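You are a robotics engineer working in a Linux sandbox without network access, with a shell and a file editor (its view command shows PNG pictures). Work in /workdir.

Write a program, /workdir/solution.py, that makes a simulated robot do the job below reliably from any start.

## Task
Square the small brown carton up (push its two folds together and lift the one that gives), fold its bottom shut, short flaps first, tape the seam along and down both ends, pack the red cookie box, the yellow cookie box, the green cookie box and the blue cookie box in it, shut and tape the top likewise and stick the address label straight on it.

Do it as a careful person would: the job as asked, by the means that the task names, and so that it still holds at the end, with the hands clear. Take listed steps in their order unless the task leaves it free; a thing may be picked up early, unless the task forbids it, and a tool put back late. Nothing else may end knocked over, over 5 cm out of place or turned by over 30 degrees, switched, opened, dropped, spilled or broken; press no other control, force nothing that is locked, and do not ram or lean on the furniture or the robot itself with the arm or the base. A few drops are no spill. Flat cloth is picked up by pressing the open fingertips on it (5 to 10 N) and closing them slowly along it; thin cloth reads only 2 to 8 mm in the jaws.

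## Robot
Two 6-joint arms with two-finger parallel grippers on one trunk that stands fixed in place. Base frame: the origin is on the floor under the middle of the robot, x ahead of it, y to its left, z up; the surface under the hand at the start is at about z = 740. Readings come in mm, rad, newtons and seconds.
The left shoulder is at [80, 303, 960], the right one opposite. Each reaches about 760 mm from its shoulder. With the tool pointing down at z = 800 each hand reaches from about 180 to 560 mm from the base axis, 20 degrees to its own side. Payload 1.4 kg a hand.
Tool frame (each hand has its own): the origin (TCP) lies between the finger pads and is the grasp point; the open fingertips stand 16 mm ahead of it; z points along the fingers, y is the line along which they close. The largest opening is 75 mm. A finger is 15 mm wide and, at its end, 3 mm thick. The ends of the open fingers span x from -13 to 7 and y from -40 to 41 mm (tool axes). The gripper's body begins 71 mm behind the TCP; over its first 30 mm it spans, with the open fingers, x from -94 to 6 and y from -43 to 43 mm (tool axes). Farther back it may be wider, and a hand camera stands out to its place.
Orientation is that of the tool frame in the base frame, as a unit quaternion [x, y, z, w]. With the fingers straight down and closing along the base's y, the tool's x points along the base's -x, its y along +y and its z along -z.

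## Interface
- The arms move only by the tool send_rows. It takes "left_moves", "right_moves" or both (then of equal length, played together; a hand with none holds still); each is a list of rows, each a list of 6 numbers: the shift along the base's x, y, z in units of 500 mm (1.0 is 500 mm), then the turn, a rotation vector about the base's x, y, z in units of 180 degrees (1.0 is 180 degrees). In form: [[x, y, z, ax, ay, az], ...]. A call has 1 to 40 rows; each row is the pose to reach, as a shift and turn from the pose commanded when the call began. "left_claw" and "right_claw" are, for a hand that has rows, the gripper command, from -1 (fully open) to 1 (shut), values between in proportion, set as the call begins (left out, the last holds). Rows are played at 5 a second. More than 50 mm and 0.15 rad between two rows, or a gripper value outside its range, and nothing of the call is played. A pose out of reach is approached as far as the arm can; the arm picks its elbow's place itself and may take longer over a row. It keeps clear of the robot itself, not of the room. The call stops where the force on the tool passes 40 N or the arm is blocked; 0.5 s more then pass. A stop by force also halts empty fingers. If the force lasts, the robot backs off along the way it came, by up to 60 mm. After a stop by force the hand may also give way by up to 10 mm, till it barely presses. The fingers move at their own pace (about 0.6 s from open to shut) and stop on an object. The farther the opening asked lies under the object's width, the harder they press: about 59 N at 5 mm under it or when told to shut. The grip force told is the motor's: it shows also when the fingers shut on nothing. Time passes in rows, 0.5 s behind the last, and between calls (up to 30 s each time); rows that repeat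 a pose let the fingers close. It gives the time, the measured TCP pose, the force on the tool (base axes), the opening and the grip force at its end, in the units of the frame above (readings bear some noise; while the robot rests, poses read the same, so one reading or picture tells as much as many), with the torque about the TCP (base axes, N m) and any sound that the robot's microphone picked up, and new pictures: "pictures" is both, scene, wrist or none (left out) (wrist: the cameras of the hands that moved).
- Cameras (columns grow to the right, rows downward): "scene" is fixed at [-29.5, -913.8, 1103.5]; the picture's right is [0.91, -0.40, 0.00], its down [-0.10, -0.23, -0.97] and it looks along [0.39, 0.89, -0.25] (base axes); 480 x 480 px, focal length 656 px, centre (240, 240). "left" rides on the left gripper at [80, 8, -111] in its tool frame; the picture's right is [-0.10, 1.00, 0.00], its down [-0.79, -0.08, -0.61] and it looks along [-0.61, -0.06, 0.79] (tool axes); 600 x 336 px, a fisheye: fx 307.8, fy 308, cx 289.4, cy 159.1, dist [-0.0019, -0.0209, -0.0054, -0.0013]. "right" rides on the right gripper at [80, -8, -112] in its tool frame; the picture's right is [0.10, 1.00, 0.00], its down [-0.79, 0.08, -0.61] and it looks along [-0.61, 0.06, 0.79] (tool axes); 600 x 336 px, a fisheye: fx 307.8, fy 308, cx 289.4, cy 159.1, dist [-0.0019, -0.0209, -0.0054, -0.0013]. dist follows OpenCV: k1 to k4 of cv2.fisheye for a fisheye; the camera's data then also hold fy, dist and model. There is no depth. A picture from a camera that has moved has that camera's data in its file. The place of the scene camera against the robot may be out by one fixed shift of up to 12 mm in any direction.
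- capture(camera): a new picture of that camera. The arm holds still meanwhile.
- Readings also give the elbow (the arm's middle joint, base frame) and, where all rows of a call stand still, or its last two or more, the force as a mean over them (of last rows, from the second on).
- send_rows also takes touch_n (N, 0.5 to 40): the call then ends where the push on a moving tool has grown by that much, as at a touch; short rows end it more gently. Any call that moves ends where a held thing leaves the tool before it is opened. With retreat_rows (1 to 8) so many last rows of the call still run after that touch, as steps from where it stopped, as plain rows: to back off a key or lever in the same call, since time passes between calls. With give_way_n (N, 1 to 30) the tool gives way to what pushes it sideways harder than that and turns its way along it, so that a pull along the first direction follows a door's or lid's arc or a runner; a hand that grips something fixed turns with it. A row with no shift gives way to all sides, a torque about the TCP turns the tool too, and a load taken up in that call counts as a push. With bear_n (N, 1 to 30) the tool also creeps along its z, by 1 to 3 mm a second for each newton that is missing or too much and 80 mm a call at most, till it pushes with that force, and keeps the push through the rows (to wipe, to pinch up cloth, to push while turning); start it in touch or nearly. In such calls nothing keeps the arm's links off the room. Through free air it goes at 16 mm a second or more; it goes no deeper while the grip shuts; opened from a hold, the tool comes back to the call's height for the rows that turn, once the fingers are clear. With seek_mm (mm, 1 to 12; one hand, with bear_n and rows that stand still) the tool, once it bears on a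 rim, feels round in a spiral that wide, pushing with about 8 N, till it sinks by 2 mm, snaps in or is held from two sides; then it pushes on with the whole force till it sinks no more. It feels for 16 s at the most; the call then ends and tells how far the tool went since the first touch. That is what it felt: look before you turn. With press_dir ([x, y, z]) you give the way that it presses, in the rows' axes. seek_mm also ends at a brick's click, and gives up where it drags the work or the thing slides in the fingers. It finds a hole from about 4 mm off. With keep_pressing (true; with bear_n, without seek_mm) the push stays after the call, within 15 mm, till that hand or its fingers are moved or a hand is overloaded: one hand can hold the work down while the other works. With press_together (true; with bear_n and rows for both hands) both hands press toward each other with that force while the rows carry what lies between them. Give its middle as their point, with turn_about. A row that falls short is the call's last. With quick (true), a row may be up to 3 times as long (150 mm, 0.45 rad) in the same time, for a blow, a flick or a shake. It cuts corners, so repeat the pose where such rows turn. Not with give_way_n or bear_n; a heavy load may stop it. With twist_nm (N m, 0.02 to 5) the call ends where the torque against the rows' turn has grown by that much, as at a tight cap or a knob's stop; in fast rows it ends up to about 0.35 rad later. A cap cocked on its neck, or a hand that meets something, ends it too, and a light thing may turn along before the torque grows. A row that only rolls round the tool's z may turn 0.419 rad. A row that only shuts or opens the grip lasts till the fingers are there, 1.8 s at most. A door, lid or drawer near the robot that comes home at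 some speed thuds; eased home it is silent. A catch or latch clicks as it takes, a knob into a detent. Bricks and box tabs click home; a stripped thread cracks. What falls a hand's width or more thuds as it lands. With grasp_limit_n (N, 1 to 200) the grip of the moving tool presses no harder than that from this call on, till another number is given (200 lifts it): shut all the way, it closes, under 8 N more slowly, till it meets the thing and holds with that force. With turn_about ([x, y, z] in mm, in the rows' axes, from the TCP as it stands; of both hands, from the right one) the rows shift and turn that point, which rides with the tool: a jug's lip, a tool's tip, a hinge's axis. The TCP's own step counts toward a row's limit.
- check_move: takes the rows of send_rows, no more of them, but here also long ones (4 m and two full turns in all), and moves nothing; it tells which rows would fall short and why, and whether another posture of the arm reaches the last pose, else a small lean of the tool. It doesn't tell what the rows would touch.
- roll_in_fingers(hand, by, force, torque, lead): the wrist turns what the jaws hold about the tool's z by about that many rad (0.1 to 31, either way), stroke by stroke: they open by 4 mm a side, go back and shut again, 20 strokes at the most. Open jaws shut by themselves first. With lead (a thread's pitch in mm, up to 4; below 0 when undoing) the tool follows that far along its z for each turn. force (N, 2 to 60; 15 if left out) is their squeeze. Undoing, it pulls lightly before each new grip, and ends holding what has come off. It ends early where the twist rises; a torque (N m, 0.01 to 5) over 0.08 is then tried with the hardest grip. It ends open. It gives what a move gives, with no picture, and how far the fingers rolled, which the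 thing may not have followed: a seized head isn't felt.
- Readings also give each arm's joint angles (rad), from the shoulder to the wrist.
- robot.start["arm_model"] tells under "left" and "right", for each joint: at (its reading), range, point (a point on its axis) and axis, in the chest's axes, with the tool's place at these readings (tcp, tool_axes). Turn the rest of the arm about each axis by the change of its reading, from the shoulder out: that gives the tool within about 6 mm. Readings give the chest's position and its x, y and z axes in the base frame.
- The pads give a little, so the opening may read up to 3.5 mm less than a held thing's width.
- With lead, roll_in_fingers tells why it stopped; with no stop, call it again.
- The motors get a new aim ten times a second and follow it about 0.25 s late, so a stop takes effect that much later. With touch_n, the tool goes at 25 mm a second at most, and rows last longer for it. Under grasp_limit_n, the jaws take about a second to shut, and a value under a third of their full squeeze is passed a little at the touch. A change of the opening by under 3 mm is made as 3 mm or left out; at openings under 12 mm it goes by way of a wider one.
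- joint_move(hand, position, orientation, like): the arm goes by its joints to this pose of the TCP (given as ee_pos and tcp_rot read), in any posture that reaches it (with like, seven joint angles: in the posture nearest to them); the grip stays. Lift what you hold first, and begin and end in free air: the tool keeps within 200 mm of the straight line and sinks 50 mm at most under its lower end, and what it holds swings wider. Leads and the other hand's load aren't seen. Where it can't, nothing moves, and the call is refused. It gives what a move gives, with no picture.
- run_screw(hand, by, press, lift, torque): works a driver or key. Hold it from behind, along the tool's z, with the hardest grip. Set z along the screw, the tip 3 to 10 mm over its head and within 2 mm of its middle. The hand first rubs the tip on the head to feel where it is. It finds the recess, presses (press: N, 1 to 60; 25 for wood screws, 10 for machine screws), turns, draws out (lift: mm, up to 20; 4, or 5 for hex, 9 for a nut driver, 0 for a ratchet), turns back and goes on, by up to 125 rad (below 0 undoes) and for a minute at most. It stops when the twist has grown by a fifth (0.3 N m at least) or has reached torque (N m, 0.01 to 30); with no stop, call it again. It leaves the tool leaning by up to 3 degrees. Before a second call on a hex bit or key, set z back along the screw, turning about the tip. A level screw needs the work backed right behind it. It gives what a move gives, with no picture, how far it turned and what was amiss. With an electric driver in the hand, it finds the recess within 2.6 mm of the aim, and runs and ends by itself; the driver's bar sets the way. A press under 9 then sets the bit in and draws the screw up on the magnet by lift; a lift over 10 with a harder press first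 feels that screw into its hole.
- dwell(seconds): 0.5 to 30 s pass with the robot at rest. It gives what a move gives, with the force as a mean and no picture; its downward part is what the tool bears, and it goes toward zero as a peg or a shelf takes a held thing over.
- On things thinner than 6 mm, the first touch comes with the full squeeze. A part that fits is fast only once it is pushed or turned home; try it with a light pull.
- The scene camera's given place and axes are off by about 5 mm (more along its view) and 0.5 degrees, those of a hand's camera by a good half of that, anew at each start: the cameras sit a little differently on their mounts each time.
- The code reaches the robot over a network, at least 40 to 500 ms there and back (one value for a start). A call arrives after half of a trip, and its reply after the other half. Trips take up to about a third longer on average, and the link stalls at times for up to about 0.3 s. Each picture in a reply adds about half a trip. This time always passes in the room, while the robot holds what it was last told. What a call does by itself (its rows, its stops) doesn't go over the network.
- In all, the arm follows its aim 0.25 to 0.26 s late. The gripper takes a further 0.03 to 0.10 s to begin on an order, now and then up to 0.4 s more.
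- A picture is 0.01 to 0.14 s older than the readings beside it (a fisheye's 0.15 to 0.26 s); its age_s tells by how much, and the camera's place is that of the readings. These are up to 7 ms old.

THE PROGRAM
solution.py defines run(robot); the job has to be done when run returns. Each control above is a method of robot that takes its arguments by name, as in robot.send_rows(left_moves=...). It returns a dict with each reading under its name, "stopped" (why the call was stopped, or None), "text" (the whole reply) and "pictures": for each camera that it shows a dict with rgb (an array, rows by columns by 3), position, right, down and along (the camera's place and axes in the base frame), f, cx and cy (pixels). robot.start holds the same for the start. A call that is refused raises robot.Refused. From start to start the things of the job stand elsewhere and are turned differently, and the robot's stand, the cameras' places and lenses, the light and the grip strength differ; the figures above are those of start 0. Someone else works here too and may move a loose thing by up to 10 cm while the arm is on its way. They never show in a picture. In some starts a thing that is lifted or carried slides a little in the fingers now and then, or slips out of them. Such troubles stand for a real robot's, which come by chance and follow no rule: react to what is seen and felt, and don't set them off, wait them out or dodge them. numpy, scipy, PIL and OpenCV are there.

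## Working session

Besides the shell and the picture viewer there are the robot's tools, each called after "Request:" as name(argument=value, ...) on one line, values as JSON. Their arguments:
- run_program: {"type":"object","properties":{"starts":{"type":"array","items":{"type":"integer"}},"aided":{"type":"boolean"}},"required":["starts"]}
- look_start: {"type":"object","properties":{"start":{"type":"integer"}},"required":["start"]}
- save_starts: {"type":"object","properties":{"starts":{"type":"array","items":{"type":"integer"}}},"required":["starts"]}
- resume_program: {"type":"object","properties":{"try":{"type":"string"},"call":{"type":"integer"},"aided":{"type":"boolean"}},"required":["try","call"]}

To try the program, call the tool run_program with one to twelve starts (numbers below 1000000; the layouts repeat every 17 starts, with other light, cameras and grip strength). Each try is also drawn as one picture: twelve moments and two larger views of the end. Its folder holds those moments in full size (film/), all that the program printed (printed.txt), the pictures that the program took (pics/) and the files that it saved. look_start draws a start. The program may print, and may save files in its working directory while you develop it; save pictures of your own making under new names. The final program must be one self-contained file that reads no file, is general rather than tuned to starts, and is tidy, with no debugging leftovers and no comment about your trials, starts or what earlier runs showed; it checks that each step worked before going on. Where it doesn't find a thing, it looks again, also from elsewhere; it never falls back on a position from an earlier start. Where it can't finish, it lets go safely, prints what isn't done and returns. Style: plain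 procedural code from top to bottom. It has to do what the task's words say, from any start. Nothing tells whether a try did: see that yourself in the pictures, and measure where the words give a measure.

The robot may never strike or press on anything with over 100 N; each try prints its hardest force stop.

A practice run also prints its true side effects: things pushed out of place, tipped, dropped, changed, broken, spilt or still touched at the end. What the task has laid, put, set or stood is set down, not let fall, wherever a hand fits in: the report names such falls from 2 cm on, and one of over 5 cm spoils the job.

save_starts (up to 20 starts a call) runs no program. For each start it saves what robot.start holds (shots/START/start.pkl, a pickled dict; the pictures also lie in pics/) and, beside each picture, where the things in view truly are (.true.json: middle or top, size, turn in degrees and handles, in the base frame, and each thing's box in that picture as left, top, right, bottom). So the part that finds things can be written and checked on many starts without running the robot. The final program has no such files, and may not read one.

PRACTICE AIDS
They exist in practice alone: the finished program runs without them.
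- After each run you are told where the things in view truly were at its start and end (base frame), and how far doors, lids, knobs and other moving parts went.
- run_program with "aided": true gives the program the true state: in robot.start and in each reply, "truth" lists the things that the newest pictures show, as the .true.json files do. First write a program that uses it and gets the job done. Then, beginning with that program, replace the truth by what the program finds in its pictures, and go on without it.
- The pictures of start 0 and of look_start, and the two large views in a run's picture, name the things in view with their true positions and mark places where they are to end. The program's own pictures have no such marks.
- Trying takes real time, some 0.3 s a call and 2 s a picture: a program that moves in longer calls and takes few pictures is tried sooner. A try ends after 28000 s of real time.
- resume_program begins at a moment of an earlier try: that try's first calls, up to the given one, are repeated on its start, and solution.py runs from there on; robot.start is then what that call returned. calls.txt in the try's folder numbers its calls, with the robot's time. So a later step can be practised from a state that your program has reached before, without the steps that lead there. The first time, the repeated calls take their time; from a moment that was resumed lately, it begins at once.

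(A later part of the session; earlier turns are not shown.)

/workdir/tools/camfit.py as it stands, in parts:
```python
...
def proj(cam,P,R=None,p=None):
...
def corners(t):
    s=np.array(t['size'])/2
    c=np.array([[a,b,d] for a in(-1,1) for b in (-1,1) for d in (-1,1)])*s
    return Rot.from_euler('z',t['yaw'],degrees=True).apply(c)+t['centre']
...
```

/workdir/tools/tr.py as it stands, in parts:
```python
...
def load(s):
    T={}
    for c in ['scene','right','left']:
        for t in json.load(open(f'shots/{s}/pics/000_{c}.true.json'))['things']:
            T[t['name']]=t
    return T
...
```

```bash
cd /workdir; python3 - <<'E'
import sys; sys.path.insert(0,'tools')
from camfit import *
for s,h in [(1,'scene'),(1,'left'),(5,'left'),(0,'scene')]:
    st=pickle.load(open(f'shots/{s}/start.pkl','rb'));cam=st['pictures'][h]
    for t in json.load(open(f'shots/{s}/pics/000_{h}.true.json'))['things']:
        if 'box' in t and 'size' in t:
            u=proj(cam,corners(t)); print(s,h,t['name'],t['box'],np.r_[u.min(0),u.max(0)]-t['box'])
E
```

```text
1 scene red cookie box [82, 352, 120, 396] [-3.1  3.5 -2.5  6.2]
1 scene yellow cookie box [144, 335, 158, 352] [-33.7  -5.1  -2.7  24. ]
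1 scene green cookie box [56, 272, 79, 302] [-3.2  1.9 16.3  5.7]
1 scene blue cookie box [90, 235, 132, 274] [-4.9  5.7 -3.   8.4]
1 scene address label [321, 119, 372, 168] [-5.4  7.  -4.6  5.9]
1 scene red tape gun [286, 141, 371, 240] [-29.6   4.4  12.1  26.8]
1 left small brown carton [137, 81, 248, 144] [-22.1  -0.5  -2.3   6.5]
1 left red cookie box [359, 35, 424, 111] [ 0.6 -1.9 -6.5 -5.2]
1 left yellow cookie box [281, 46, 358, 113] [-2.2 -1.4 -2.7 -2.1]
1 left green cookie box [318, 170, 376, 217] [-0.4 -3.8  1.  -4.8]
1 left blue cookie box [262, 177, 311, 231] [ 0.7 -3.1  0.4 -2.6]
1 left address label [-9, 171, 3, 192] [ 0.5  4.1 25.9 20.9]
1 left red tape gun [-13, 65, 72, 215] [-8.   7.  19.4  2.5]
5 left small brown carton [86, 18, 196, 91] [-17.7   2.9 -12.7  48.8]
5 left red cookie box [236, 0, 320, 82] [-10.1 -10.8 -11.3  -8.2]
5 left yellow cookie box [292, 126, 341, 192] [ -3.5 -10.6  -5.2 -12.4]
5 left green cookie box [339, 17, 427, 92] [ -7.9 -12.2 -12.1 -14.7]
5 left blue cookie box [219, 170, 234, 222] [-27.2 -11.8  -3.1  -7.4]
5 left address label [-8, 197, 23, 234] [0.3 5.2 3.  2.6]
5 left red tape gun [-41, 34, 36, 190] [-6.6 22.3  4.2  4.6]
0 scene red cookie box [126, 231, 171, 262] [-3.7  4.6 -3.3  5.4]
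0 scene yellow cookie box [161, 215, 203, 243] [-4.6  4.8 -3.9  4.4]
0 scene green cookie box [189, 228, 238, 257] [-3.5  4.  -3.2  4.3]
0 scene blue cookie box [207, 210, 249, 232] [-4.3  3.6 -3.8  5.7]
0 scene address label [348, 344, 480, 396] [-4.4  3.1  5.1  2.7]
```

```bash
cd /workdir; cat > src/kin.py <<'E'
import numpy as np, cv2, time
from scipy.spatial.transform import Rotation as Rot
np.set_printoptions(precision=1, suppress=True, linewidth=170)
def rz(d): return Rot.from_euler('z', d, degrees=True).as_matrix()
def ry(d): return Rot.from_euler('y', d, degrees=True).as_matrix()
def rx(d): return Rot.from_euler('x', d, degrees=True).as_matrix()
def rv(R): return Rot.from_matrix(R).as_rotvec()
def rm(v): return Rot.from_rotvec(v).as_matrix()
def V(*a): return np.array(a, float)
def unit(v): return np.asarray(v, float) / np.linalg.norm(v)
DOWN = np.diag([-1., 1, -1])
def ori(yaw=0, pitch=0, roll=0, spin=0):
    return rz(yaw) @ ry(-pitch) @ rx(roll) @ rz(spin) @ DOWN
def axes(z, x):
    z = unit(z); x = unit(np.asarray(x, float) - z * np.dot(x, z))
    return np.c_[x, np.cross(z, x), z]
QLO = V(-2.58309, -1.53589, 0.03491, -1.53589, 0.03491, -2.05949)
QHI = V(3.01942, 2.05949, 3.05433, 1.53589, 3.10669, 2.05949)
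def _r(ax, a):
    c, s = np.cos(a), np.sin(a)
    if ax == 0: return np.array([[1, 0, 0], [0, c, -s], [0, s, c]])
    if ax == 1: return np.array([[c, 0, s], [0, 1, 0], [-s, 0, c]])
    return np.array([[c, -s, 0], [s, c, 0], [0, 0, 1]])
def chain(h, q):
    g = 1 if h == 'right' else -1
    ang = (g * q[0], q[1], q[2] - np.pi / 2, q[3], -g * (q[4] - np.pi / 2), g * q[5])
    ax = (2, 1, 1, 1, 2, 0); sg = (g, 1, 1, 1, -g, g)
    link = (V(20, 0, 0), V(0, 0, 264), V(245, 0, 60), V(74, 0, 0), V(35.3, 0, 0), V(131, 0, -44))
    p = V(60, -300 * g, 960); R = np.eye(3); P = []; A = []
    for i in range(6):
        P.append(p); A.append(R[:, ax[i]] * sg[i])
        R = R @ _r(ax[i], ang[i]); p = p + R @ link[i]
    return p, R @ np.array([[0, 0, 1.], [0, 1, 0], [-1, 0, 0]]), np.array(P), np.array(A)
def jac(p, P, A): return np.r_[np.cross(A, p - P).T, A.T]
def ik(h, p, R):
    g = 1 if h == 'right' else -1
    z = R[:, 2]
    w = np.asarray(p, float) - 166.3 * z - 44 * R[:, 0] - V(60, -300 * g, 960)
    a = np.arctan2(w[1], w[0])
    Rl = _r(2, -a) @ R
    zl = Rl[:, 2]
    yaw = np.arcsin(np.clip(zl[1], -1, 1)); pit = np.arctan2(-zl[2], zl[0])
    r = np.hypot(w[0], w[1]) - 20 - 74 * np.cos(pit); zz = w[2] + 74 * np.sin(pit)
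    d = np.hypot(r, zz); L1, L2 = 264., np.hypot(245, 60)
    c = (d * d - L1 * L1 - L2 * L2) / (2 * L1 * L2)
    if abs(c) > 1: return None
    e = np.arccos(c)
    q2 = np.arctan2(r, zz) - np.arctan2(L2 * np.sin(e), L1 + L2 * c)
    q3 = e + np.arctan2(60, 245)
    q4 = pit - (q2 + q3 - np.pi / 2)
    q4 = (q4 + np.pi) % (2 * np.pi) - np.pi
    M = (_r(1, pit) @ _r(2, yaw)).T @ Rl
    roll = np.arctan2(M[2, 1], M[1, 1])
    return V(g * a, q2, q3, q4, np.pi / 2 - g * yaw, g * roll)
def margin(h, p, R):
    q = ik(h, p, R)
    if q is None: return -99.
    m = np.minimum(q - QLO, QHI - q); m[2] = min(m[2], q[2] - 0.5)
    return float(np.degrees(m.min()))
E
python3 - <<'E'
import sys; sys.path.insert(0,'src')
from kin import *
import pickle
np.set_printoptions(precision=3)
for s in [0,2,4]:
  st=pickle.load(open(f'shots/{s}/start.pkl','rb'))
  for h in ['left','right']:
    q=np.delete(st[h+'_joint angles'],2)
    p,R,_,_=chain(h,q); print(p-st[h+'_ee_pos'], rv(R@Rot.from_quat(st[h+'_tcp_rot']).as_matrix().T), ik(h,p,R)-q)
q=V(0.813, 0.218, 1.445, 1.208, 1.737, 0.562);p,R,_,_=chain('right',q);print(p,Rot.from_matrix(R).as_quat(),ik('right',p,R)-q)
for pit in [0,30,45,60,90]:
  print('pitch',pit,'max x for y=-300,-150,0,100 (tool yaw along azimuth)')
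  for z in [760,800,850,900,950,1000,1050,1100]:
    o=[]
    for y in [-300,-150,0,100]:
        xs=[x for x in range(100,900,5) if margin('right',V(x,y,z),ori(np.degrees(np.arctan2(y+300,x-60)),pit))>3]
        o.append((min(xs),max(xs)) if xs else None)
    print('  ',z,o)
E
```

```text
[-0.246 -0.095 -0.289] [-0.001  0.002  0.   ] [ 0.  0.  0. -0.  0.  0.]
[ 0.48  -0.2    0.446] [ 0.     0.    -0.001] [ 0.  0. -0.  0.  0. -0.]
[-0.271  0.069  0.143] [0.001 0.001 0.002] [ 0. -0.  0.  0.  0.  0.]
[ 0.126 -0.169 -0.005] [-0.     0.    -0.001] [ 0. -0.  0. -0.  0.  0.]
[-0.13   0.126 -0.311] [0.    0.002 0.001] [ 0.  0. -0.  0.  0.  0.]
[ 0.248 -0.31   0.146] [-0.001 -0.     0.002] [ 0. -0.  0. -0.  0.  0.]
[ 307.435  -44.9   1011.901] [-0.112  0.981  0.022  0.156] [ 0.  0. -0.  0.  0.  0.]
pitch 0 max x for y=-300,-150,0,100 (tool yaw along azimuth)
   760 [(130, 540), (100, 520), (100, 440), (100, 330)]
   800 [(100, 535), (100, 515), (100, 430), (100, 320)]
   850 [(100, 525), (100, 500), (100, 420), (100, 300)]
   900 [(100, 505), (100, 480), (100, 390), (100, 260)]
   950 [(105, 465), (100, 435), (100, 330), (100, 130)]
   1000 [(180, 390), (100, 355), (100, 200), None]
   1050 [None, None, None, None]
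   1100 [None, None, None, None]
pitch 30 max x for y=-300,-150,0,100 (tool yaw along azimuth)
   760 [(260, 670), (190, 650), (100, 590), (100, 520)]
   800 [(235, 665), (145, 645), (100, 585), (100, 515)]
   850 [(135, 655), (100, 635), (100, 575), (100, 500)]
   900 [(110, 640), (100, 620), (100, 555), (100, 480)]
   950 [(110, 620), (100, 600), (100, 535), (100, 450)]
   1000 [(120, 590), (100, 570), (100, 500), (100, 410)]
   1050 [(155, 555), (100, 535), (100, 455), (100, 355)]
   1100 [(205, 510), (100, 485), (100, 395), (100, 270)]
pitch 45 max x for y=-300,-150,0,100 (tool yaw along azimuth)
   760 [(320, 725), (270, 710), (100, 655), (100, 595)]
   800 [(310, 725), (260, 710), (100, 655), (100, 590)]
   850 [(260, 720), (190, 700), (100, 645), (100, 585)]
   900 [(180, 705), (100, 690), (100, 635), (100, 570)]
   950 [(150, 690), (100, 670), (100, 615), (100, 545)]
   1000 [(150, 665), (100, 645), (100, 585), (100, 515)]
   1050 [(150, 635), (100, 615), (100, 550), (100, 475)]
   1100 [(150, 595), (100, 575), (100, 505), (100, 415)]
pitch 60 max x for y=-300,-150,0,100 (tool yaw along azimuth)
   760 [(385, 770), (350, 755), (180, 705), (100, 650)]
   800 [(365, 775), (325, 760), (115, 710), (100, 650)]
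   850 [(355, 770), (310, 755), (100, 705), (100, 650)]
   900 [(245, 765), (170, 750), (100, 695), (100, 640)]
   950 [(225, 750), (125, 735), (100, 685), (100, 625)]
   1000 [(185, 735), (100, 715), (100, 665), (100, 600)]
   1050 [(185, 710), (100, 690), (100, 635), (100, 570)]
   1100 [(185, 675), (100, 660), (100, 600), (100, 530)]
pitch 90 max x for y=-300,-150,0,100 (tool yaw along azimuth)
   760 [(655, 805), (635, 790), (575, 740), (500, 685)]
   800 [(640, 815), (620, 800), (555, 750), (475, 700)]
   850 [(605, 825), (580, 810), (515, 760), (425, 710)]
   900 [(545, 830), (520, 815), (440, 765), (335, 715)]
   950 [(415, 825), (380, 810), (245, 765), (100, 715)]
   1000 [(375, 820), (335, 805), (145, 760), (100, 710)]
   1050 [(285, 810), (230, 795), (100, 745), (100, 695)]
   1100 [(255, 795), (180, 780), (100, 730), (100, 675)]
```

```bash
cd /workdir; cat > src/lib0.py <<'E'
S = {}
def init(robot):
    S['robot'] = robot
    S['last'] = robot.start
    S['cmd'] = {h: meas(h) for h in ('left', 'right')}
    S['T'] = {}
    note(robot.start)
def note(r):
    if 'left_ee_pos' in r: S['last'] = r
    for t in r.get('truth', []) or []: S['T'][t['name'].replace('small brown carton', 'c').strip()] = t
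def meas(h):
    r = S['last']
    return np.array(r[h + '_ee_pos'], float), Rot.from_quat(r[h + '_tcp_rot']).as_matrix()
def path(left=None, right=None, step=35, astep=0.12, hold=0, show=True, **kw):
    T = {h: t for h, t in (('left', left), ('right', right)) if t is not None}
    rows = {h: [] for h in T}
    cur = {h: S['cmd'][h] for h in T}
    for k in range(len(next(iter(T.values())))):
        n = 1
        for h in T:
            p, R = T[h][k]; p0, R0 = cur[h]
            n = max(n, int(np.ceil(np.linalg.norm(np.array(p) - p0) / step)), int(np.ceil(np.linalg.norm(rv(R @ R0.T)) / astep)))
        for h in T:
            p, R = T[h][k]; p0, R0 = cur[h]; p = np.array(p, float); w = rv(R @ R0.T)
            rows[h] += [(p0 + (p - p0) * (i + 1) / n, rm(w * (i + 1) / n) @ R0) for i in range(n)]
            cur[h] = (p, R)
    for h in T:
        rows[h] += [rows[h][-1]] * hold
        m = [margin(h, *x) for x in rows[h]]
        if min(m) < 1: print('!! margin', h, np.array(m))
    N = len(next(iter(rows.values())))
    for i0 in range(0, N, 40):
        a = {}
        for h in T:
            p0, R0 = S['cmd'][h]
            a[h + '_moves'] = [list(map(float, np.r_[(p - p0) / 500, rv(R @ R0.T) / np.pi])) for p, R in rows[h][i0:i0 + 40]]
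            S['cmd'][h] = rows[h][i0:i0 + 40][-1]
        k2 = dict(kw)
        if i0 + 40 < N: k2.pop('pictures', None)
        r = S['robot'].send_rows(**a, **k2)
        note(r)
        odd = [k + ': ' + str(r[k]) for k in r if not k.startswith(('left_', 'right_', 'chest', 'left joints', 'right joints')) and k not in ('t', 'text', 'stopped', 'pictures', 'truth')]
        bad = r['stopped'] or any('out of reach' in o for o in odd)
        if show or bad:
            for h in T:
                p, R = meas(h)
                print(h[0], 't%.1f' % r['t'], 'cmd', S['cmd'][h][0], 'err', p - S['cmd'][h][0], np.degrees(rv(R @ S['cmd'][h][1].T)), 'F', np.array(r[h + '_ft_force']), 'op', r[h + '_opening'], r['stopped'] or '', *odd)
        if bad:
            for h in T: S['cmd'][h] = meas(h)
            break
    return r
def go(left=None, right=None, **kw):
    return path(None if left is None else [left], None if right is None else [right], **kw)
def snap(*cams):
    for c in cams: note(S['robot'].capture(camera=c))
E
cat > src/p1.py <<'E'
def run(robot):
    init(robot)
    r=go(right=([400,-50,960],ori(20,40)),hold=2)
    r=go(right=([520,-30,900],ori(20,50)),hold=2,pictures='wrist')
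    r=go(right=([560,-80,930],ori(0,60)),hold=2,pictures='wrist')
    r=go(right=([570,-30,1000],ori(0,60)),hold=2,pictures='wrist')
    r=go(right=([570,60,1000],ori(10,60)),hold=2,pictures='wrist')
    r=go(right=([540,0,840],ori(0,45)),hold=2,pictures='wrist')
    r=go(right=([480,-260,950],ori(0,10)),hold=2,pictures='wrist')
    r=go(right=([520,-240,860],ori(0,10)),hold=2,pictures='wrist')
    r=go(right=([600,-200,860],ori(10,25)),hold=2,pictures='wrist')
    r=go(right=([500,-220,860],ori(10,10,0,-90)),hold=2,pictures='wrist')
    r=go(right=([500,-320,860],ori(10,10,0,-90)),hold=2,pictures='wrist')
    r=go(right=([480,-220,860],ori(10,10,0,0)),hold=2)
    r=go(right=([480,-140,860],ori(10,10,0,90)),hold=2,pictures='wrist')
    r=go(right=([480,-180,860],ori(10,10,0,0)),hold=2)
    r=go(right=([480,-180,860],ori(10,10,0,0)),hold=10)
E
cat src/kin.py src/lib0.py src/p1.py > solution.py
```

```text
(no output)
```

Request:
run_program(starts=[0])

```text
start 0: the program ran to its end; ended at 37 s after 15 calls; force stops 0; side effects: none; picture: runs/004_start0/film.png
truly, at the start (base frame, mm): small brown carton middle [350.0, 84.0, 741.0], turned -99.0 degrees; red cookie box middle [305.0, 311.0, 759.0], turned -77.0 degrees; small brown carton inside top [306.0, 91.0, 818.0], turned -99.0 degrees; yellow cookie box middle [413.0, 425.0, 759.0], turned -144.0 degrees; green cookie box middle [437.0, 292.0, 759.0], turned -54.0 degrees; blue cookie box middle [534.0, 454.0, 759.0], turned 179.0 degrees; address label middle [371.0, -434.0, 815.0], turned -90.0 degrees; small brown carton back bottom flap middle [239.0, -50.0, 750.0], turned to 0.0 degrees (shut 90.0, open 0.0); small brown carton back wall middle [326.0, -64.0, 750.0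], turned to 178.0 degrees (shut 90.0, open 0.0); small brown carton right wall middle [322.0, -89.0, 744.0], turned to 2.0 degrees (shut 90.0, open 0.0); small brown carton front bottom flap middle [263.0, 98.0, 741.0], turned to 0.0 degrees (shut 90.0, open 0.0); small brown carton left bottom flap middle [271.0, 122.0, 748.0], turned to 0.0 degrees (shut 90.0, open 0.0); small brown carton left wall middle [354.0, 108.0, 748.0], turned to 2.0 degrees (shut 90.0, open 0.0); small brown carton back top flap middle [413.0, -78.0, 750.0], turned to 0.0 degrees (shut 90.0, open 0.0); small brown carton right top flap middle [405.0, -103.0, 744.0], turned to -0.0 degrees (shut 90.0, open 0.0); small brown carton front top flap middle [437.0, 70.0, 741.0], turned to 0.0 degrees (shut 90.0, open 0.0)
truly, at the end (base frame, mm): small brown carton middle [350.0, 84.0, 741.0], turned -99.0 degrees; red cookie box middle [305.0, 311.0, 759.0], turned -77.0 degrees; small brown carton inside top [306.0, 91.0, 818.0], turned -99.0 degrees; yellow cookie box middle [413.0, 425.0, 759.0], turned -144.0 degrees; green cookie box middle [437.0, 292.0, 759.0], turned -54.0 degrees; blue cookie box middle [534.0, 454.0, 759.0], turned 179.0 degrees; address label middle [371.0, -434.0, 815.0], turned -90.0 degrees; red tape gun middle [444.0, -260.0, 769.0], turned 20.0 degrees; small brown carton right top flap middle [405.0, -103.0, 744.0], turned to -0.0 degrees (shut 90.0, open 0.0); small brown carton back top flap middle [413.0, -78.0, 750.0], turned to 0.0 degrees (shut 90.0, open 0.0); small brown carton right wall middle [322.0, -89.0, 744.0], turned to 2.0 degrees (shut 90.0, open 0.0); small brown carton back wall middle [326.0, -64.0, 750.0], turned to 178.0 degrees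 (shut 90.0, open 0.0); small brown carton front top flap middle [437.0, 70.0, 741.0], turned to 0.0 degrees (shut 90.0, open 0.0); label feeder middle [397.0, -434.0, 777.0], turned -90.0 degrees; small brown carton back bottom flap middle [239.0, -50.0, 750.0], turned to 0.0 degrees (shut 90.0, open 0.0); small brown carton left top flap middle [437.0, 95.0, 748.0], turned to 0.0 degrees (shut 90.0, open 0.0)
truly, parts that move: small brown carton back bottom flap turns from 90 (shut) to 0 (open) degrees: 0 at the start, 0 to 0 on the way, 0 at the end; small brown carton back wall turns from 90 (shut) to 0 (open) degrees: 178 at the start, 178 to 178 on the way, 178 at the end; small brown carton right wall turns from 90 (shut) to 0 (open) degrees: 2 at the start, 2 to 2 on the way, 2 at the end; small brown carton front bottom flap turns from 90 (shut) to 0 (open) degrees: 0 at the start, 0 to 0 on the way, 0 at the end; small brown carton left bottom flap turns from 90 (shut) to 0 (open) degrees: 0 at the start, 0 to 0 on the way, 0 at the end; small brown carton left wall turns from 90 (shut) to 0 (open) degrees: 2 at the start, 2 to 2 on the way, 2 at the end; small brown carton back top flap turns from 90 (shut) to 0 (open) degrees: 0 at the start, 0 to 0 on the way, 0 at the end; small brown carton right top flap turns from 90 (shut) to 0 (open) degrees: -0 at the start, -0 to -0 on the way, -0 at the end
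r t2.4 cmd [400. -50. 960.] err [-1.7  2.8 -2.2] [0.1 0.7 0. ] F [ 1.4  1.2 -0.1] op 75.0 
r t4.2 cmd [520. -30. 900.] err [-1.5  1.1  3.5] [ 0.2 -0.  -0.2] F [-1.4 -1.7  0.2] op 75.0 
r t6.0 cmd [560. -80. 930.] err [-1.3  4.2 -5.1] [-0.3  0.8  0.9] F [ 0.3  0.8 -0.2] op 75.0 
r t7.5 cmd [ 570.  -30. 1000.] err [-0.3 -2.2  0.8] [ 0.3 -0.1  0.4] F [-2.5 -1.9 -1.2] op 75.0 
r t9.2 cmd [ 570.   60. 1000.] err [ 0.4 -4.9  4.3] [ 0.3 -0.5 -0.8] F [-2.  -2.3 -0.5] op 75.0 
r t11.2 cmd [540.   0. 840.] err [1.1 1.8 9.7] [ 0.1 -0.6  0.3] F [-1.4 -0.8  1.1] op 75.0 
r t14.0 cmd [ 480. -260.  950.] err [-1.3  1.   2.4] [-0.2 -0.1 -0.1] F [-2.1  0.4 -1.2] op 75.0 
r t15.6 cmd [ 520. -240.  860.] err [-5.4 -2.5  1.7] [-0.1  0.9  0.1] F [-2.7 -0.4 -1.2] op 75.0 
r t17.2 cmd [ 600. -200.  860.] err [-3.1 -2.7  3.7] [-0.2  0.3 -0.9] F [-3.5 -0.3  0. ] op 75.0 
r t21.0 cmd [ 500. -220.  860.] err [ 1.5  0.8 -4. ] [-0.4  0.2  0.5] F [ 2.4 -0.3 -0.8] op 75.0 
r t22.6 cmd [ 500. -320.  860.] err [-0.9  0.4  0.7] [-0.5 -0.1 -0.3] F [-2.  -0.1 -0.5] op 75.0 
r t26.4 cmd [ 480. -220.  860.] err [-1.1 -0.8  1.5] [ 0.6 -0.1 -0.6] F [-1.2  0.  -1. ] op 75.0 
r t30.1 cmd [ 480. -140.  860.] err [-0.4 -1.1 -5.4] [-0.1  0.9 -0.8] F [ 2.5  0.4 -0.9] op 75.0 
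r t33.9 cmd [ 480. -180.  860.] err [1.3 1.  1.5] [-0.1 -0.3  0.5] F [1.3 0.1 0.3] op 75.0 
r t36.7 cmd [ 480. -180.  860.] err [1.3 1.  1.5] [-0.1 -0.3  0.5] F [0.5 0.4 0.7] op 75.0
```

```bash
cd /workdir; python3 - <<'E'
from PIL import Image
import glob
fs=sorted(glob.glob('runs/004_start0/pics/*right.png'))
print(fs)
a=Image.new('RGB',(1800,1512))
for k,f in enumerate(fs[1:6]):
    a.paste(Image.open(f).rotate(180).resize((900,504),Image.LANCZOS),(900*(k%2),504*(k//2)))
a.save('view/a.png')
a=Image.new('RGB',(1800,1512))
for k,f in enumerate(fs[6:]):
    a.paste(Image.open(f).resize((900,504),Image.LANCZOS),(900*(k%2),504*(k//2)))
a.save('view/b.png')
E
```

```text
['runs/004_start0/pics/000_right.png', 'runs/004_start0/pics/002_right.png', 'runs/004_start0/pics/003_right.png', 'runs/004_start0/pics/005_right.png', 'runs/004_start0/pics/006_right.png', 'runs/004_start0/pics/007_right.png', 'runs/004_start0/pics/009_right.png', 'runs/004_start0/pics/010_right.png', 'runs/004_start0/pics/011_right.png', 'runs/004_start0/pics/013_right.png', 'runs/004_start0/pics/014_right.png', 'runs/004_start0/pics/017_right.png']
```

View /workdir/view/a.png

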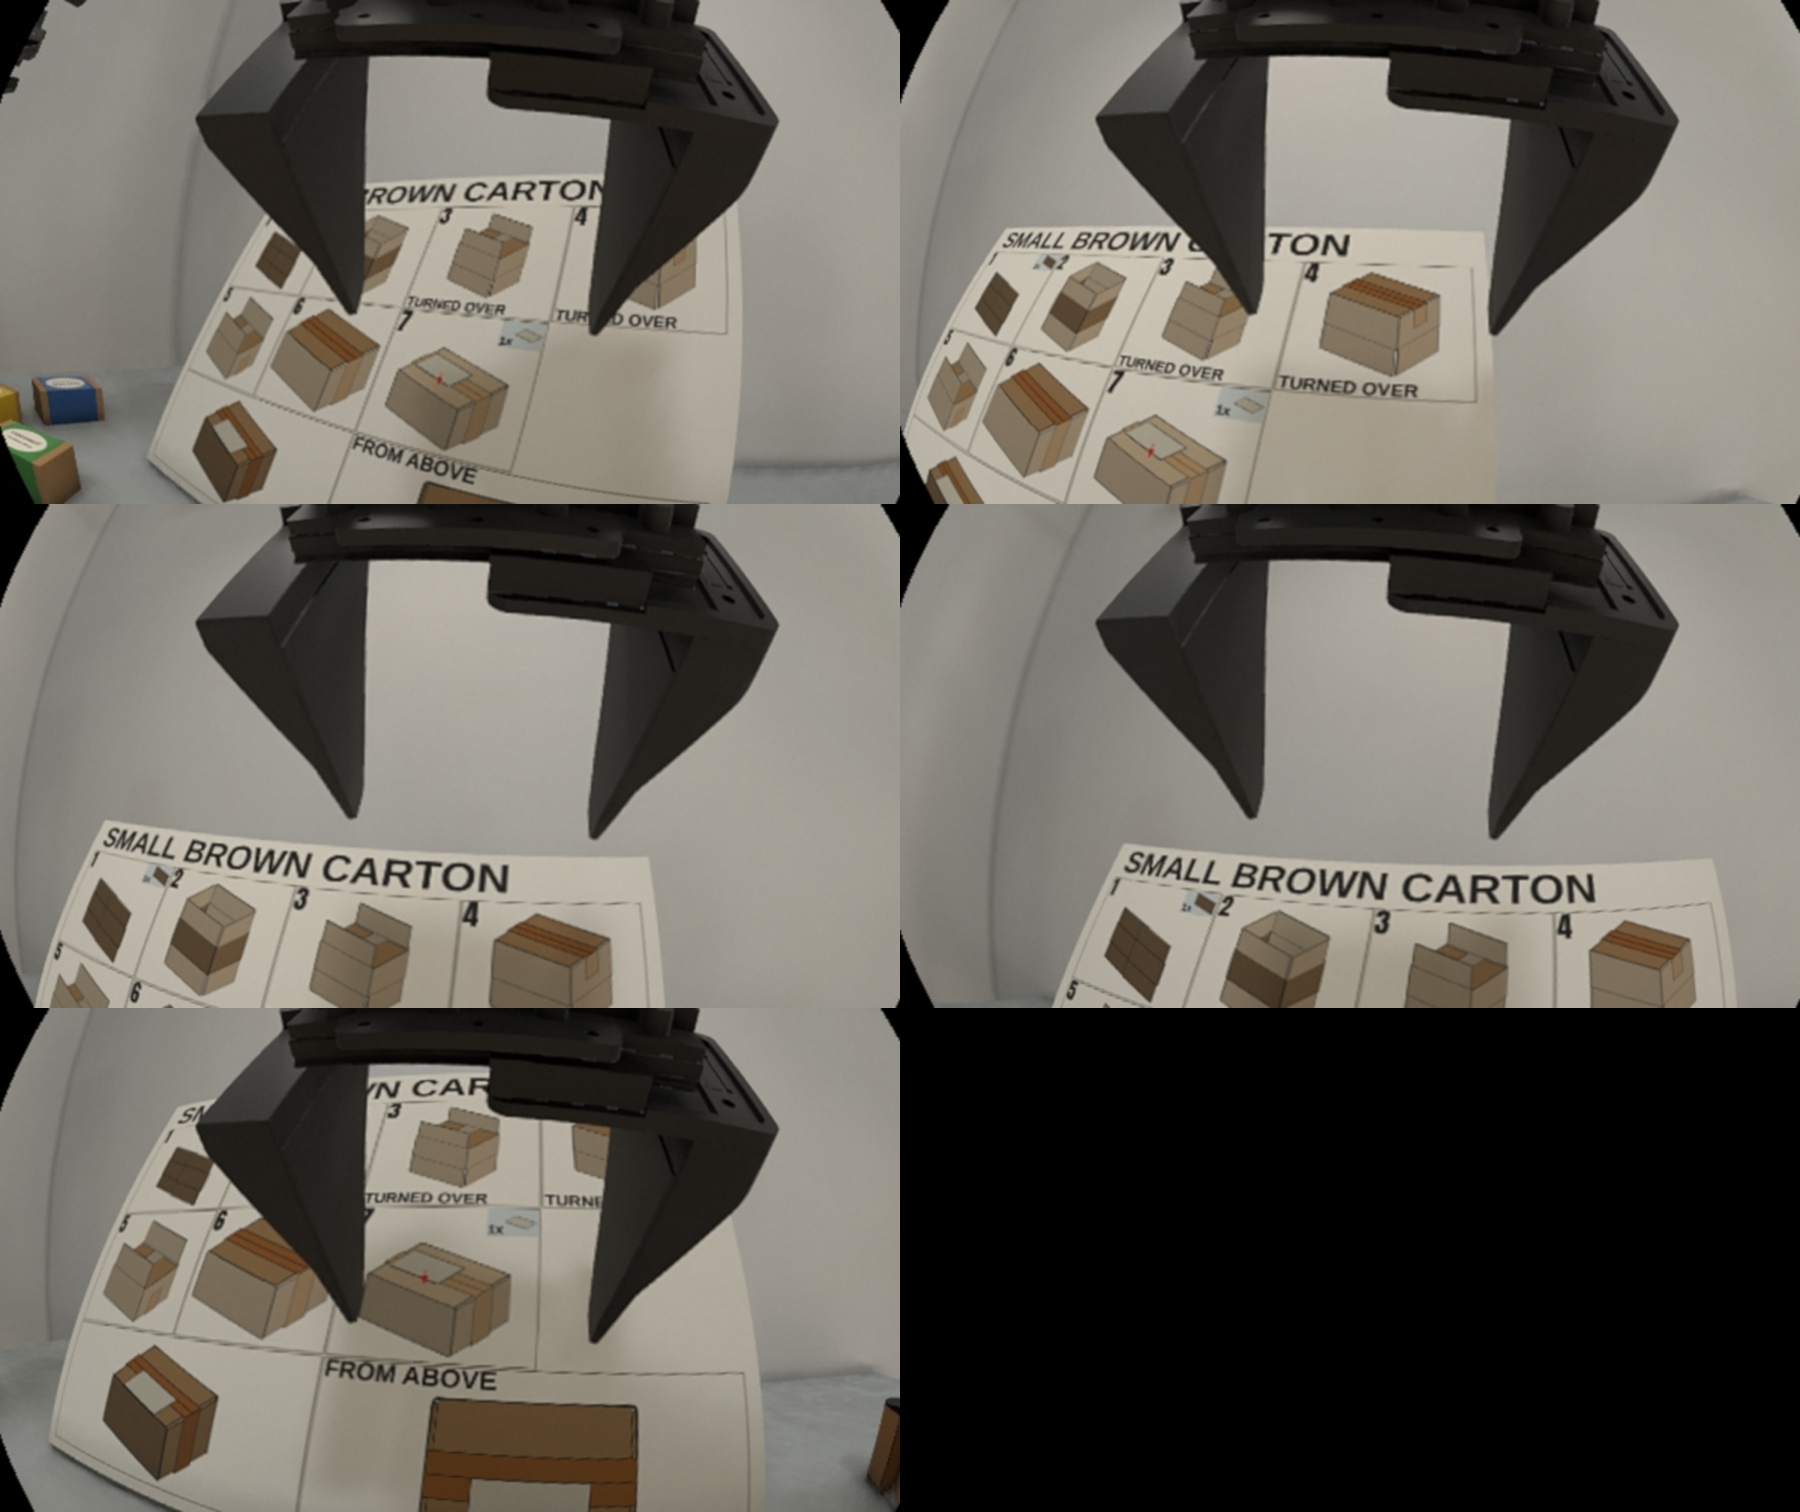

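View /workdir/view/b.png

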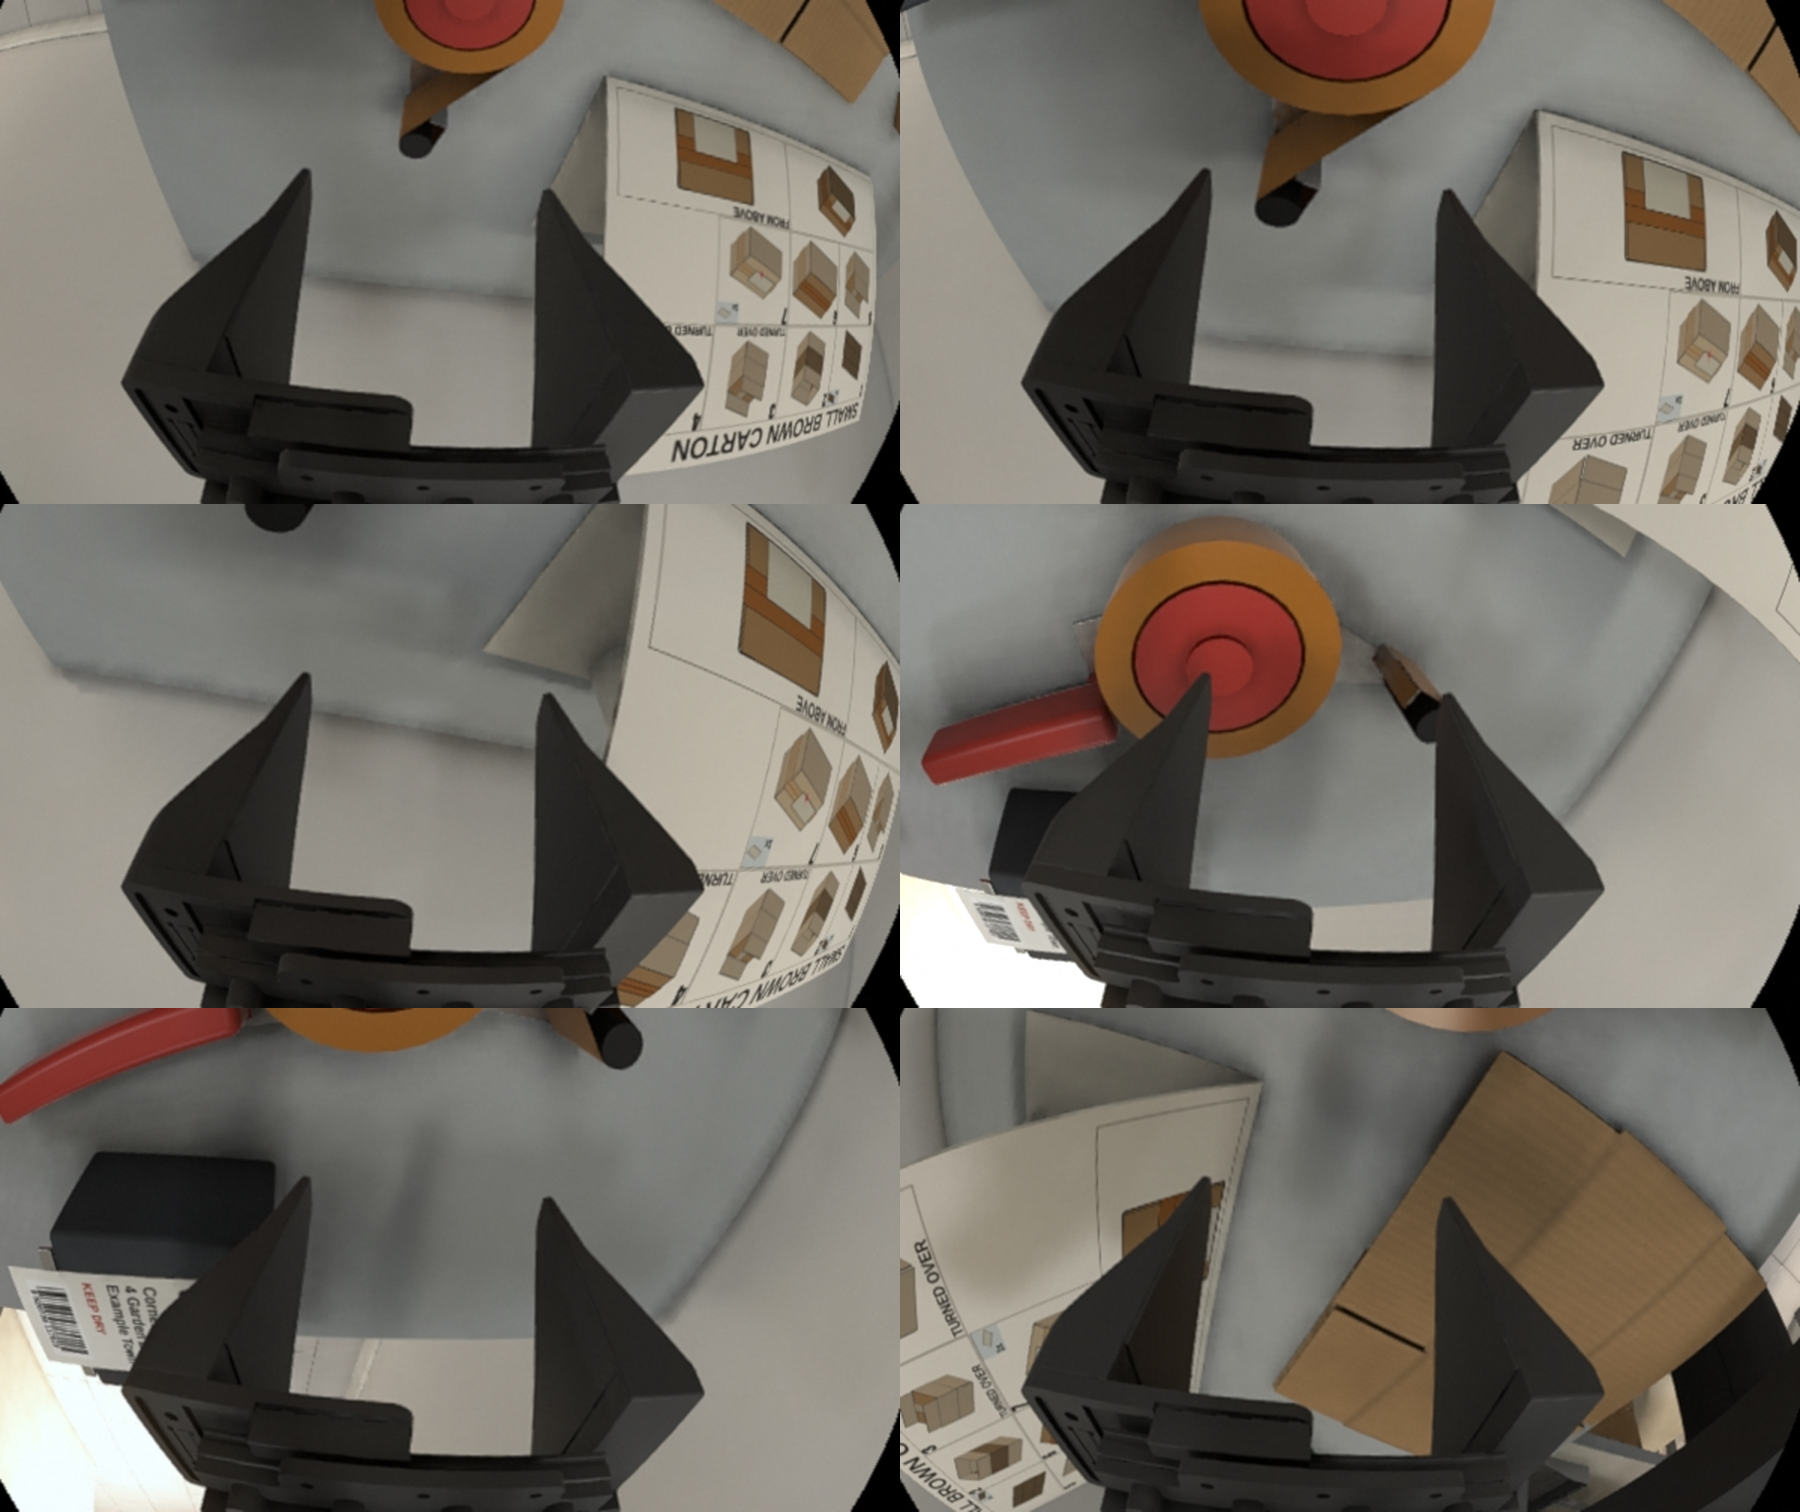

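```bash
cd /workdir; cat >> src/lib0.py <<'E'
def cs(tag=''):
    T = {t['name'].replace('small brown carton', 'c').strip(): t for t in S['last'].get('truth', [])}
    o = tag + ' '
    if 'c' in T: o += 'c %s y%s t%s ' % (T['c']['centre'], T['c']['yaw'], T['c']['tilt'])
    for k in sorted(T):
        if 'now' in T[k]: o += ''.join(w[:2 if w in ('bottom', 'back') else 1] for w in k.split()[1:]) + '=%d ' % T[k]['now']
    for k in ('red tape gun', 'address label'):
        if k in T: o += '| %s %s y%s t%s ' % (k[-5:], T[k]['centre'], T[k]['yaw'], T[k]['tilt'])
    print(o.replace('.0', ''))
E
cat > src/p1.py <<'E'
def run(robot):
    init(robot)
    c=V(*S['T']['c']['centre']); a=S['T']['c']['yaw']
    u=rz(a)@V(1,0,0); Z=V(0,0,1)
    A=c-100*u; B=c+250*u; H=c+100*u
    A[2]=B[2]=H[2]=740
    RL=ori(a+90,0,-25); RR=ori(a+90,0,25)
    def tip(p,R): return (p-16*R[:,2],R)
    go(left=tip(A-20*u+Z*60,RL),right=tip(B+20*u+Z*60,RR),left_claw=1,right_claw=1,pictures='both')
    go(left=tip(A-20*u+Z*15,RL),right=tip(B+20*u+Z*15,RR),hold=1)
    for z in (5,0,-5,-10):
        go(left=tip(A-20*u+Z*z,RL),right=tip(B+20*u+Z*z,RR),hold=2)
    go(left=tip(A-20*u+Z*0,RL),right=tip(B+20*u+Z*0,RR),hold=2,pictures='both')
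    for d in (8,2,-3,-8):
        go(left=tip(A-d*u+Z*0,RL),right=tip(B+d*u+Z*0,RR),hold=2); cs()
    for th in (5,10,20,30,45,60,75,90):
        t=np.radians(th)
        go(right=tip(H+(u*np.cos(t)+Z*np.sin(t))*142,RR),step=10,hold=2,pictures='both' if th in(20,60,90) else 'none'); cs()
    go(right=tip(H+u*60+Z*142,RR),step=10,hold=2,pictures='scene'); cs()
    note(robot.dwell(seconds=5)); cs()
E
cat src/kin.py src/lib0.py src/p1.py > solution.py
```

```text
(no output)
```

Request:
run_program(starts=[3], aided=true)

```text
start 3: the program ran to its end; ended at 39 s after 21 calls; force stops 0; side effects: post carton right is still touched; post carton left is still touched; picture: runs/005_start3/film.png
truly, at the start (base frame, mm): small brown carton middle [326.0, 75.0, 741.0], turned -86.0 degrees; red cookie box middle [322.0, 368.0, 759.0], turned -81.0 degrees; small brown carton inside top [281.0, 72.0, 818.0], turned -86.0 degrees; yellow cookie box middle [338.0, 258.0, 759.0], turned -169.0 degrees; green cookie box middle [434.0, 375.0, 759.0], turned -44.0 degrees; blue cookie box middle [499.0, 221.0, 759.0], turned -153.0 degrees; address label middle [442.0, -398.0, 815.0], turned -86.0 degrees; small brown carton back bottom flap middle [248.0, -80.0, 750.0], turned to 0.0 degrees (shut 90.0, open 0.0); small brown carton back wall middle [336.0, -75.0, 750.0], turned to 178.0 degrees (shut 90.0, open 0.0); small brown carton front bottom flap middle [238.0, 69.0, 741.0], turned to 0.0 degrees (shut 90.0, open 0.0); small brown carton left bottom flap middle [240.0, 95.0, 748.0], turned to 0.0 degrees (shut 90.0, open 0.0); small brown carton left wall middle [324.0, 100.0, 748.0], turned to 2.0 degrees (shut 90.0, open 0.0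); small brown carton right bottom flap middle [253.0, -105.0, 744.0], turned to -0.0 degrees (shut 90.0, open 0.0); small brown carton right wall middle [337.0, -100.0, 744.0], turned to 2.0 degrees (shut 90.0, open 0.0); small brown carton back top flap middle [423.0, -69.0, 750.0], turned to 0.0 degrees (shut 90.0, open 0.0); small brown carton front top flap middle [414.0, 81.0, 741.0], turned to 0.0 degrees (shut 90.0, open 0.0)
truly, at the end (base frame, mm): small brown carton middle [320.0, 84.0, 778.0], turned -90.0 degrees; red cookie box middle [322.0, 368.0, 759.0], turned -81.0 degrees; small brown carton inside top [277.0, 112.0, 851.0], turned -90.0 degrees; yellow cookie box middle [337.0, 258.0, 759.0], turned -170.0 degrees; green cookie box middle [434.0, 375.0, 759.0], turned -44.0 degrees; blue cookie box middle [499.0, 221.0, 759.0], turned -153.0 degrees; address label middle [442.0, -398.0, 815.0], turned -86.0 degrees; small brown carton left wall middle [320.0, 110.0, 775.0], turned to 2.0 degrees (shut 90.0, open 0.0); small brown carton right wall middle [321.0, -78.0, 843.0], turned to 2.0 degrees (shut 90.0, open 0.0); small brown carton back wall middle [321.0, -53.0, 839.0], turned to 178.0 degrees (shut 90.0, open 0.0); small brown carton left bottom flap middle [235.0, 110.0, 777.0], turned to 0.0 degrees (shut 90.0, open 0.0); small brown carton right top flap middle [406.0, -78.0, 841.0], turned to -0.0 degrees (shut 90.0, open 0.0); small brown carton left top flap middle [404.0, 110.0, 773.0], turned to -0.1 degrees (shut 90.0, open 0.0); small brown carton right bottom flap middle [237.0, -78.0, 845.0], turned to -0.0 degrees (shut 90.0, open 0.0); small brown carton front bottom flap middle [232.0, 85.0, 780.0], turned to -0.0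 degrees (shut 90.0, open 0.0); small brown carton back top flap middle [409.0, -53.0, 838.0], turned to 0.0 degrees (shut 90.0, open 0.0)
truly, parts that move: small brown carton back bottom flap turns from 90 (shut) to 0 (open) degrees: 0 at the start, 0 to 0 on the way, 0 at the end; small brown carton back wall turns from 90 (shut) to 0 (open) degrees: 178 at the start, 178 to 178 on the way, 178 at the end; small brown carton front bottom flap turns from 90 (shut) to 0 (open) degrees: 0 at the start, 0 to 0 on the way, -0 at the end; small brown carton left bottom flap turns from 90 (shut) to 0 (open) degrees: 0 at the start, 0 to 0 on the way, 0 at the end; small brown carton left wall turns from 90 (shut) to 0 (open) degrees: 2 at the start, 2 to 2 on the way, 2 at the end; small brown carton right bottom flap turns from 90 (shut) to 0 (open) degrees: -0 at the start, -0 to -0 on the way, -0 at the end; small brown carton right wall turns from 90 (shut) to 0 (open) degrees: 2 at the start, 2 to 2 on the way, 2 at the end; small brown carton back top flap turns from 90 (shut) to 0 (open) degrees: 0 at the start, 0 to 0 on the way, 0 at the end
16.1 cmd [ 343.4 -173.2  754.5] err [ 3.6 -6.   2.8] [-0.5 -0.5 -0.3] F [-0.2 -2.4  2.3] op 0.0 
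 c [326, 74, 742] y-86 t0 batf=0 baw=178 fbof=0 lbof=0 ltf=0 lw=2 rbof=0 rw=2 | e gun [360, -292, 769] y10 t0 | label [442, -398, 815] y-86 t0 
r t17.6 cmd [ 343.3 -172.6  766.9] err [ 0.2 -6.8 -6.4] [-0.9  0.2 -0.1] F [ 0.6 -1.8 -1.8] op 0.0 
 c [325, 74, 743] y-87 t0 batf=0 baw=178 fbof=0 lbof=0 ltf=0 lw=2 rbof=0 rw=2 | e gun [360, -292, 769] y10 t0 | label [442, -398, 815] y-86 t0 
r t19.1 cmd [ 343.2 -171.   779.2] err [-2.6 -8.  -8.1] [-1.3  0.5 -0. ] F [ 0.4 -1.9 -1.5] op 0.0 
 c [324, 74, 746] y-87 t2 batf=0 baw=178 fbof=0 lbof=0 ltf=0 lw=2 rbof=0 rw=2 | e gun [360, -292, 769] y10 t0 | label [442, -398, 815] y-86 t0 
r t20.8 cmd [ 342.8 -164.6  803.1] err [ -3.3 -12.   -8.5] [-2.3  0.4 -0. ] F [ 0.2 -3.8 -1.2] op 0.0 
 c [324, 74, 752] y-87 t6 batf=0 baw=178 fbof=0 lbof=0 ltf=0 lw=2 rbof=0 rw=2 | e gun [360, -292, 769] y10 t0 | label [442, -398, 815] y-86 t0 
r t22.7 cmd [ 342.  -154.2  825.5] err [ -2.1 -18.9 -10.5] [-3.7  0.6 -0.2] F [ 1.8 -5.2 -1. ] op 0.0 
 c [324, 75, 758] y-87 t9 batf=0 baw=178 fbof=0 lbof=0 ltf=0 lw=2 rbof=0 rw=2 | e gun [360, -292, 769] y10 t0 | label [442, -398, 815] y-86 t0 
r t24.6 cmd [ 340.5 -131.7  854.9] err [ -2.4 -33.7 -13.8] [-7.3  0.5 -0.3] F [ 0.4 -9.2  1.4] op 0.0 
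 c [323, 77, 766] y-88 t13 batf=0 baw=178 fbof=0 lbof=0 ltf=0 lw=2 rbof=0 rw=2 | e gun [360, -292, 769] y10 t0 | label [442, -398, 815] y-86 t0 
r t26.6 cmd [ 338.4 -102.3  877.5] err [ -4.1 -54.9 -16.7] [-12.3   0.6  -0.3] F [  0.5 -14.3   2.6] op 0.0 
 c [322, 78, 771] y-88 t17 babof=0 batf=0 baw=178 fbof=0 lbof=0 ltf=0 lw=2 rbof=0 rw=2 | label [442, -398, 815] y-86 t0 
r t28.6 cmd [336.  -68.2 891.7] err [ -8.6 -79.6 -17.3] [-18.2   1.4  -0.2] F [  0.2 -18.4   5.4] op 0.0 
 c [320, 81, 775] y-89 t19 babof=0 batf=0 baw=178 fbof=0 lbof=0 ltf=0 lw=2 rbof=0 rw=2 | label [442, -398, 815] y-86 t0 
r t30.6 cmd [333.4 -31.5 896.5] err [ -11.  -106.8  -11.3] [-23.7   1.4  -0.7] F [ -0.6 -23.3   8.6] op 0.0 
 c [319, 84, 778] y-90 t21 batf=0 baw=178 fbof=0 lbof=0 ltf=0 lw=2 rbof=0 rtf=0 rw=2 | label [442, -398, 815] y-86 t0 
r t33.0 cmd [337.6 -91.4 896.5] err [-11.6 -53.4 -11.1] [-13.8   2.2  -0.7] F [  1.4 -11.7   4.8] op 0.0 
 c [320, 84, 778] y-90 t21 batf=0 baw=178 fbof=0 lbof=0 ltf=0 lw=2 rbof=0 rtf=0 rw=2 | label [442, -398, 815] y-86 t0 
 c [320, 84, 778] y-90 t21 batf=0 baw=178 fbof=0 lbof=0 ltf=0 lw=2 rbof=0 rtf=0 rw=2 | label [442, -398, 815] y-86 t0
```

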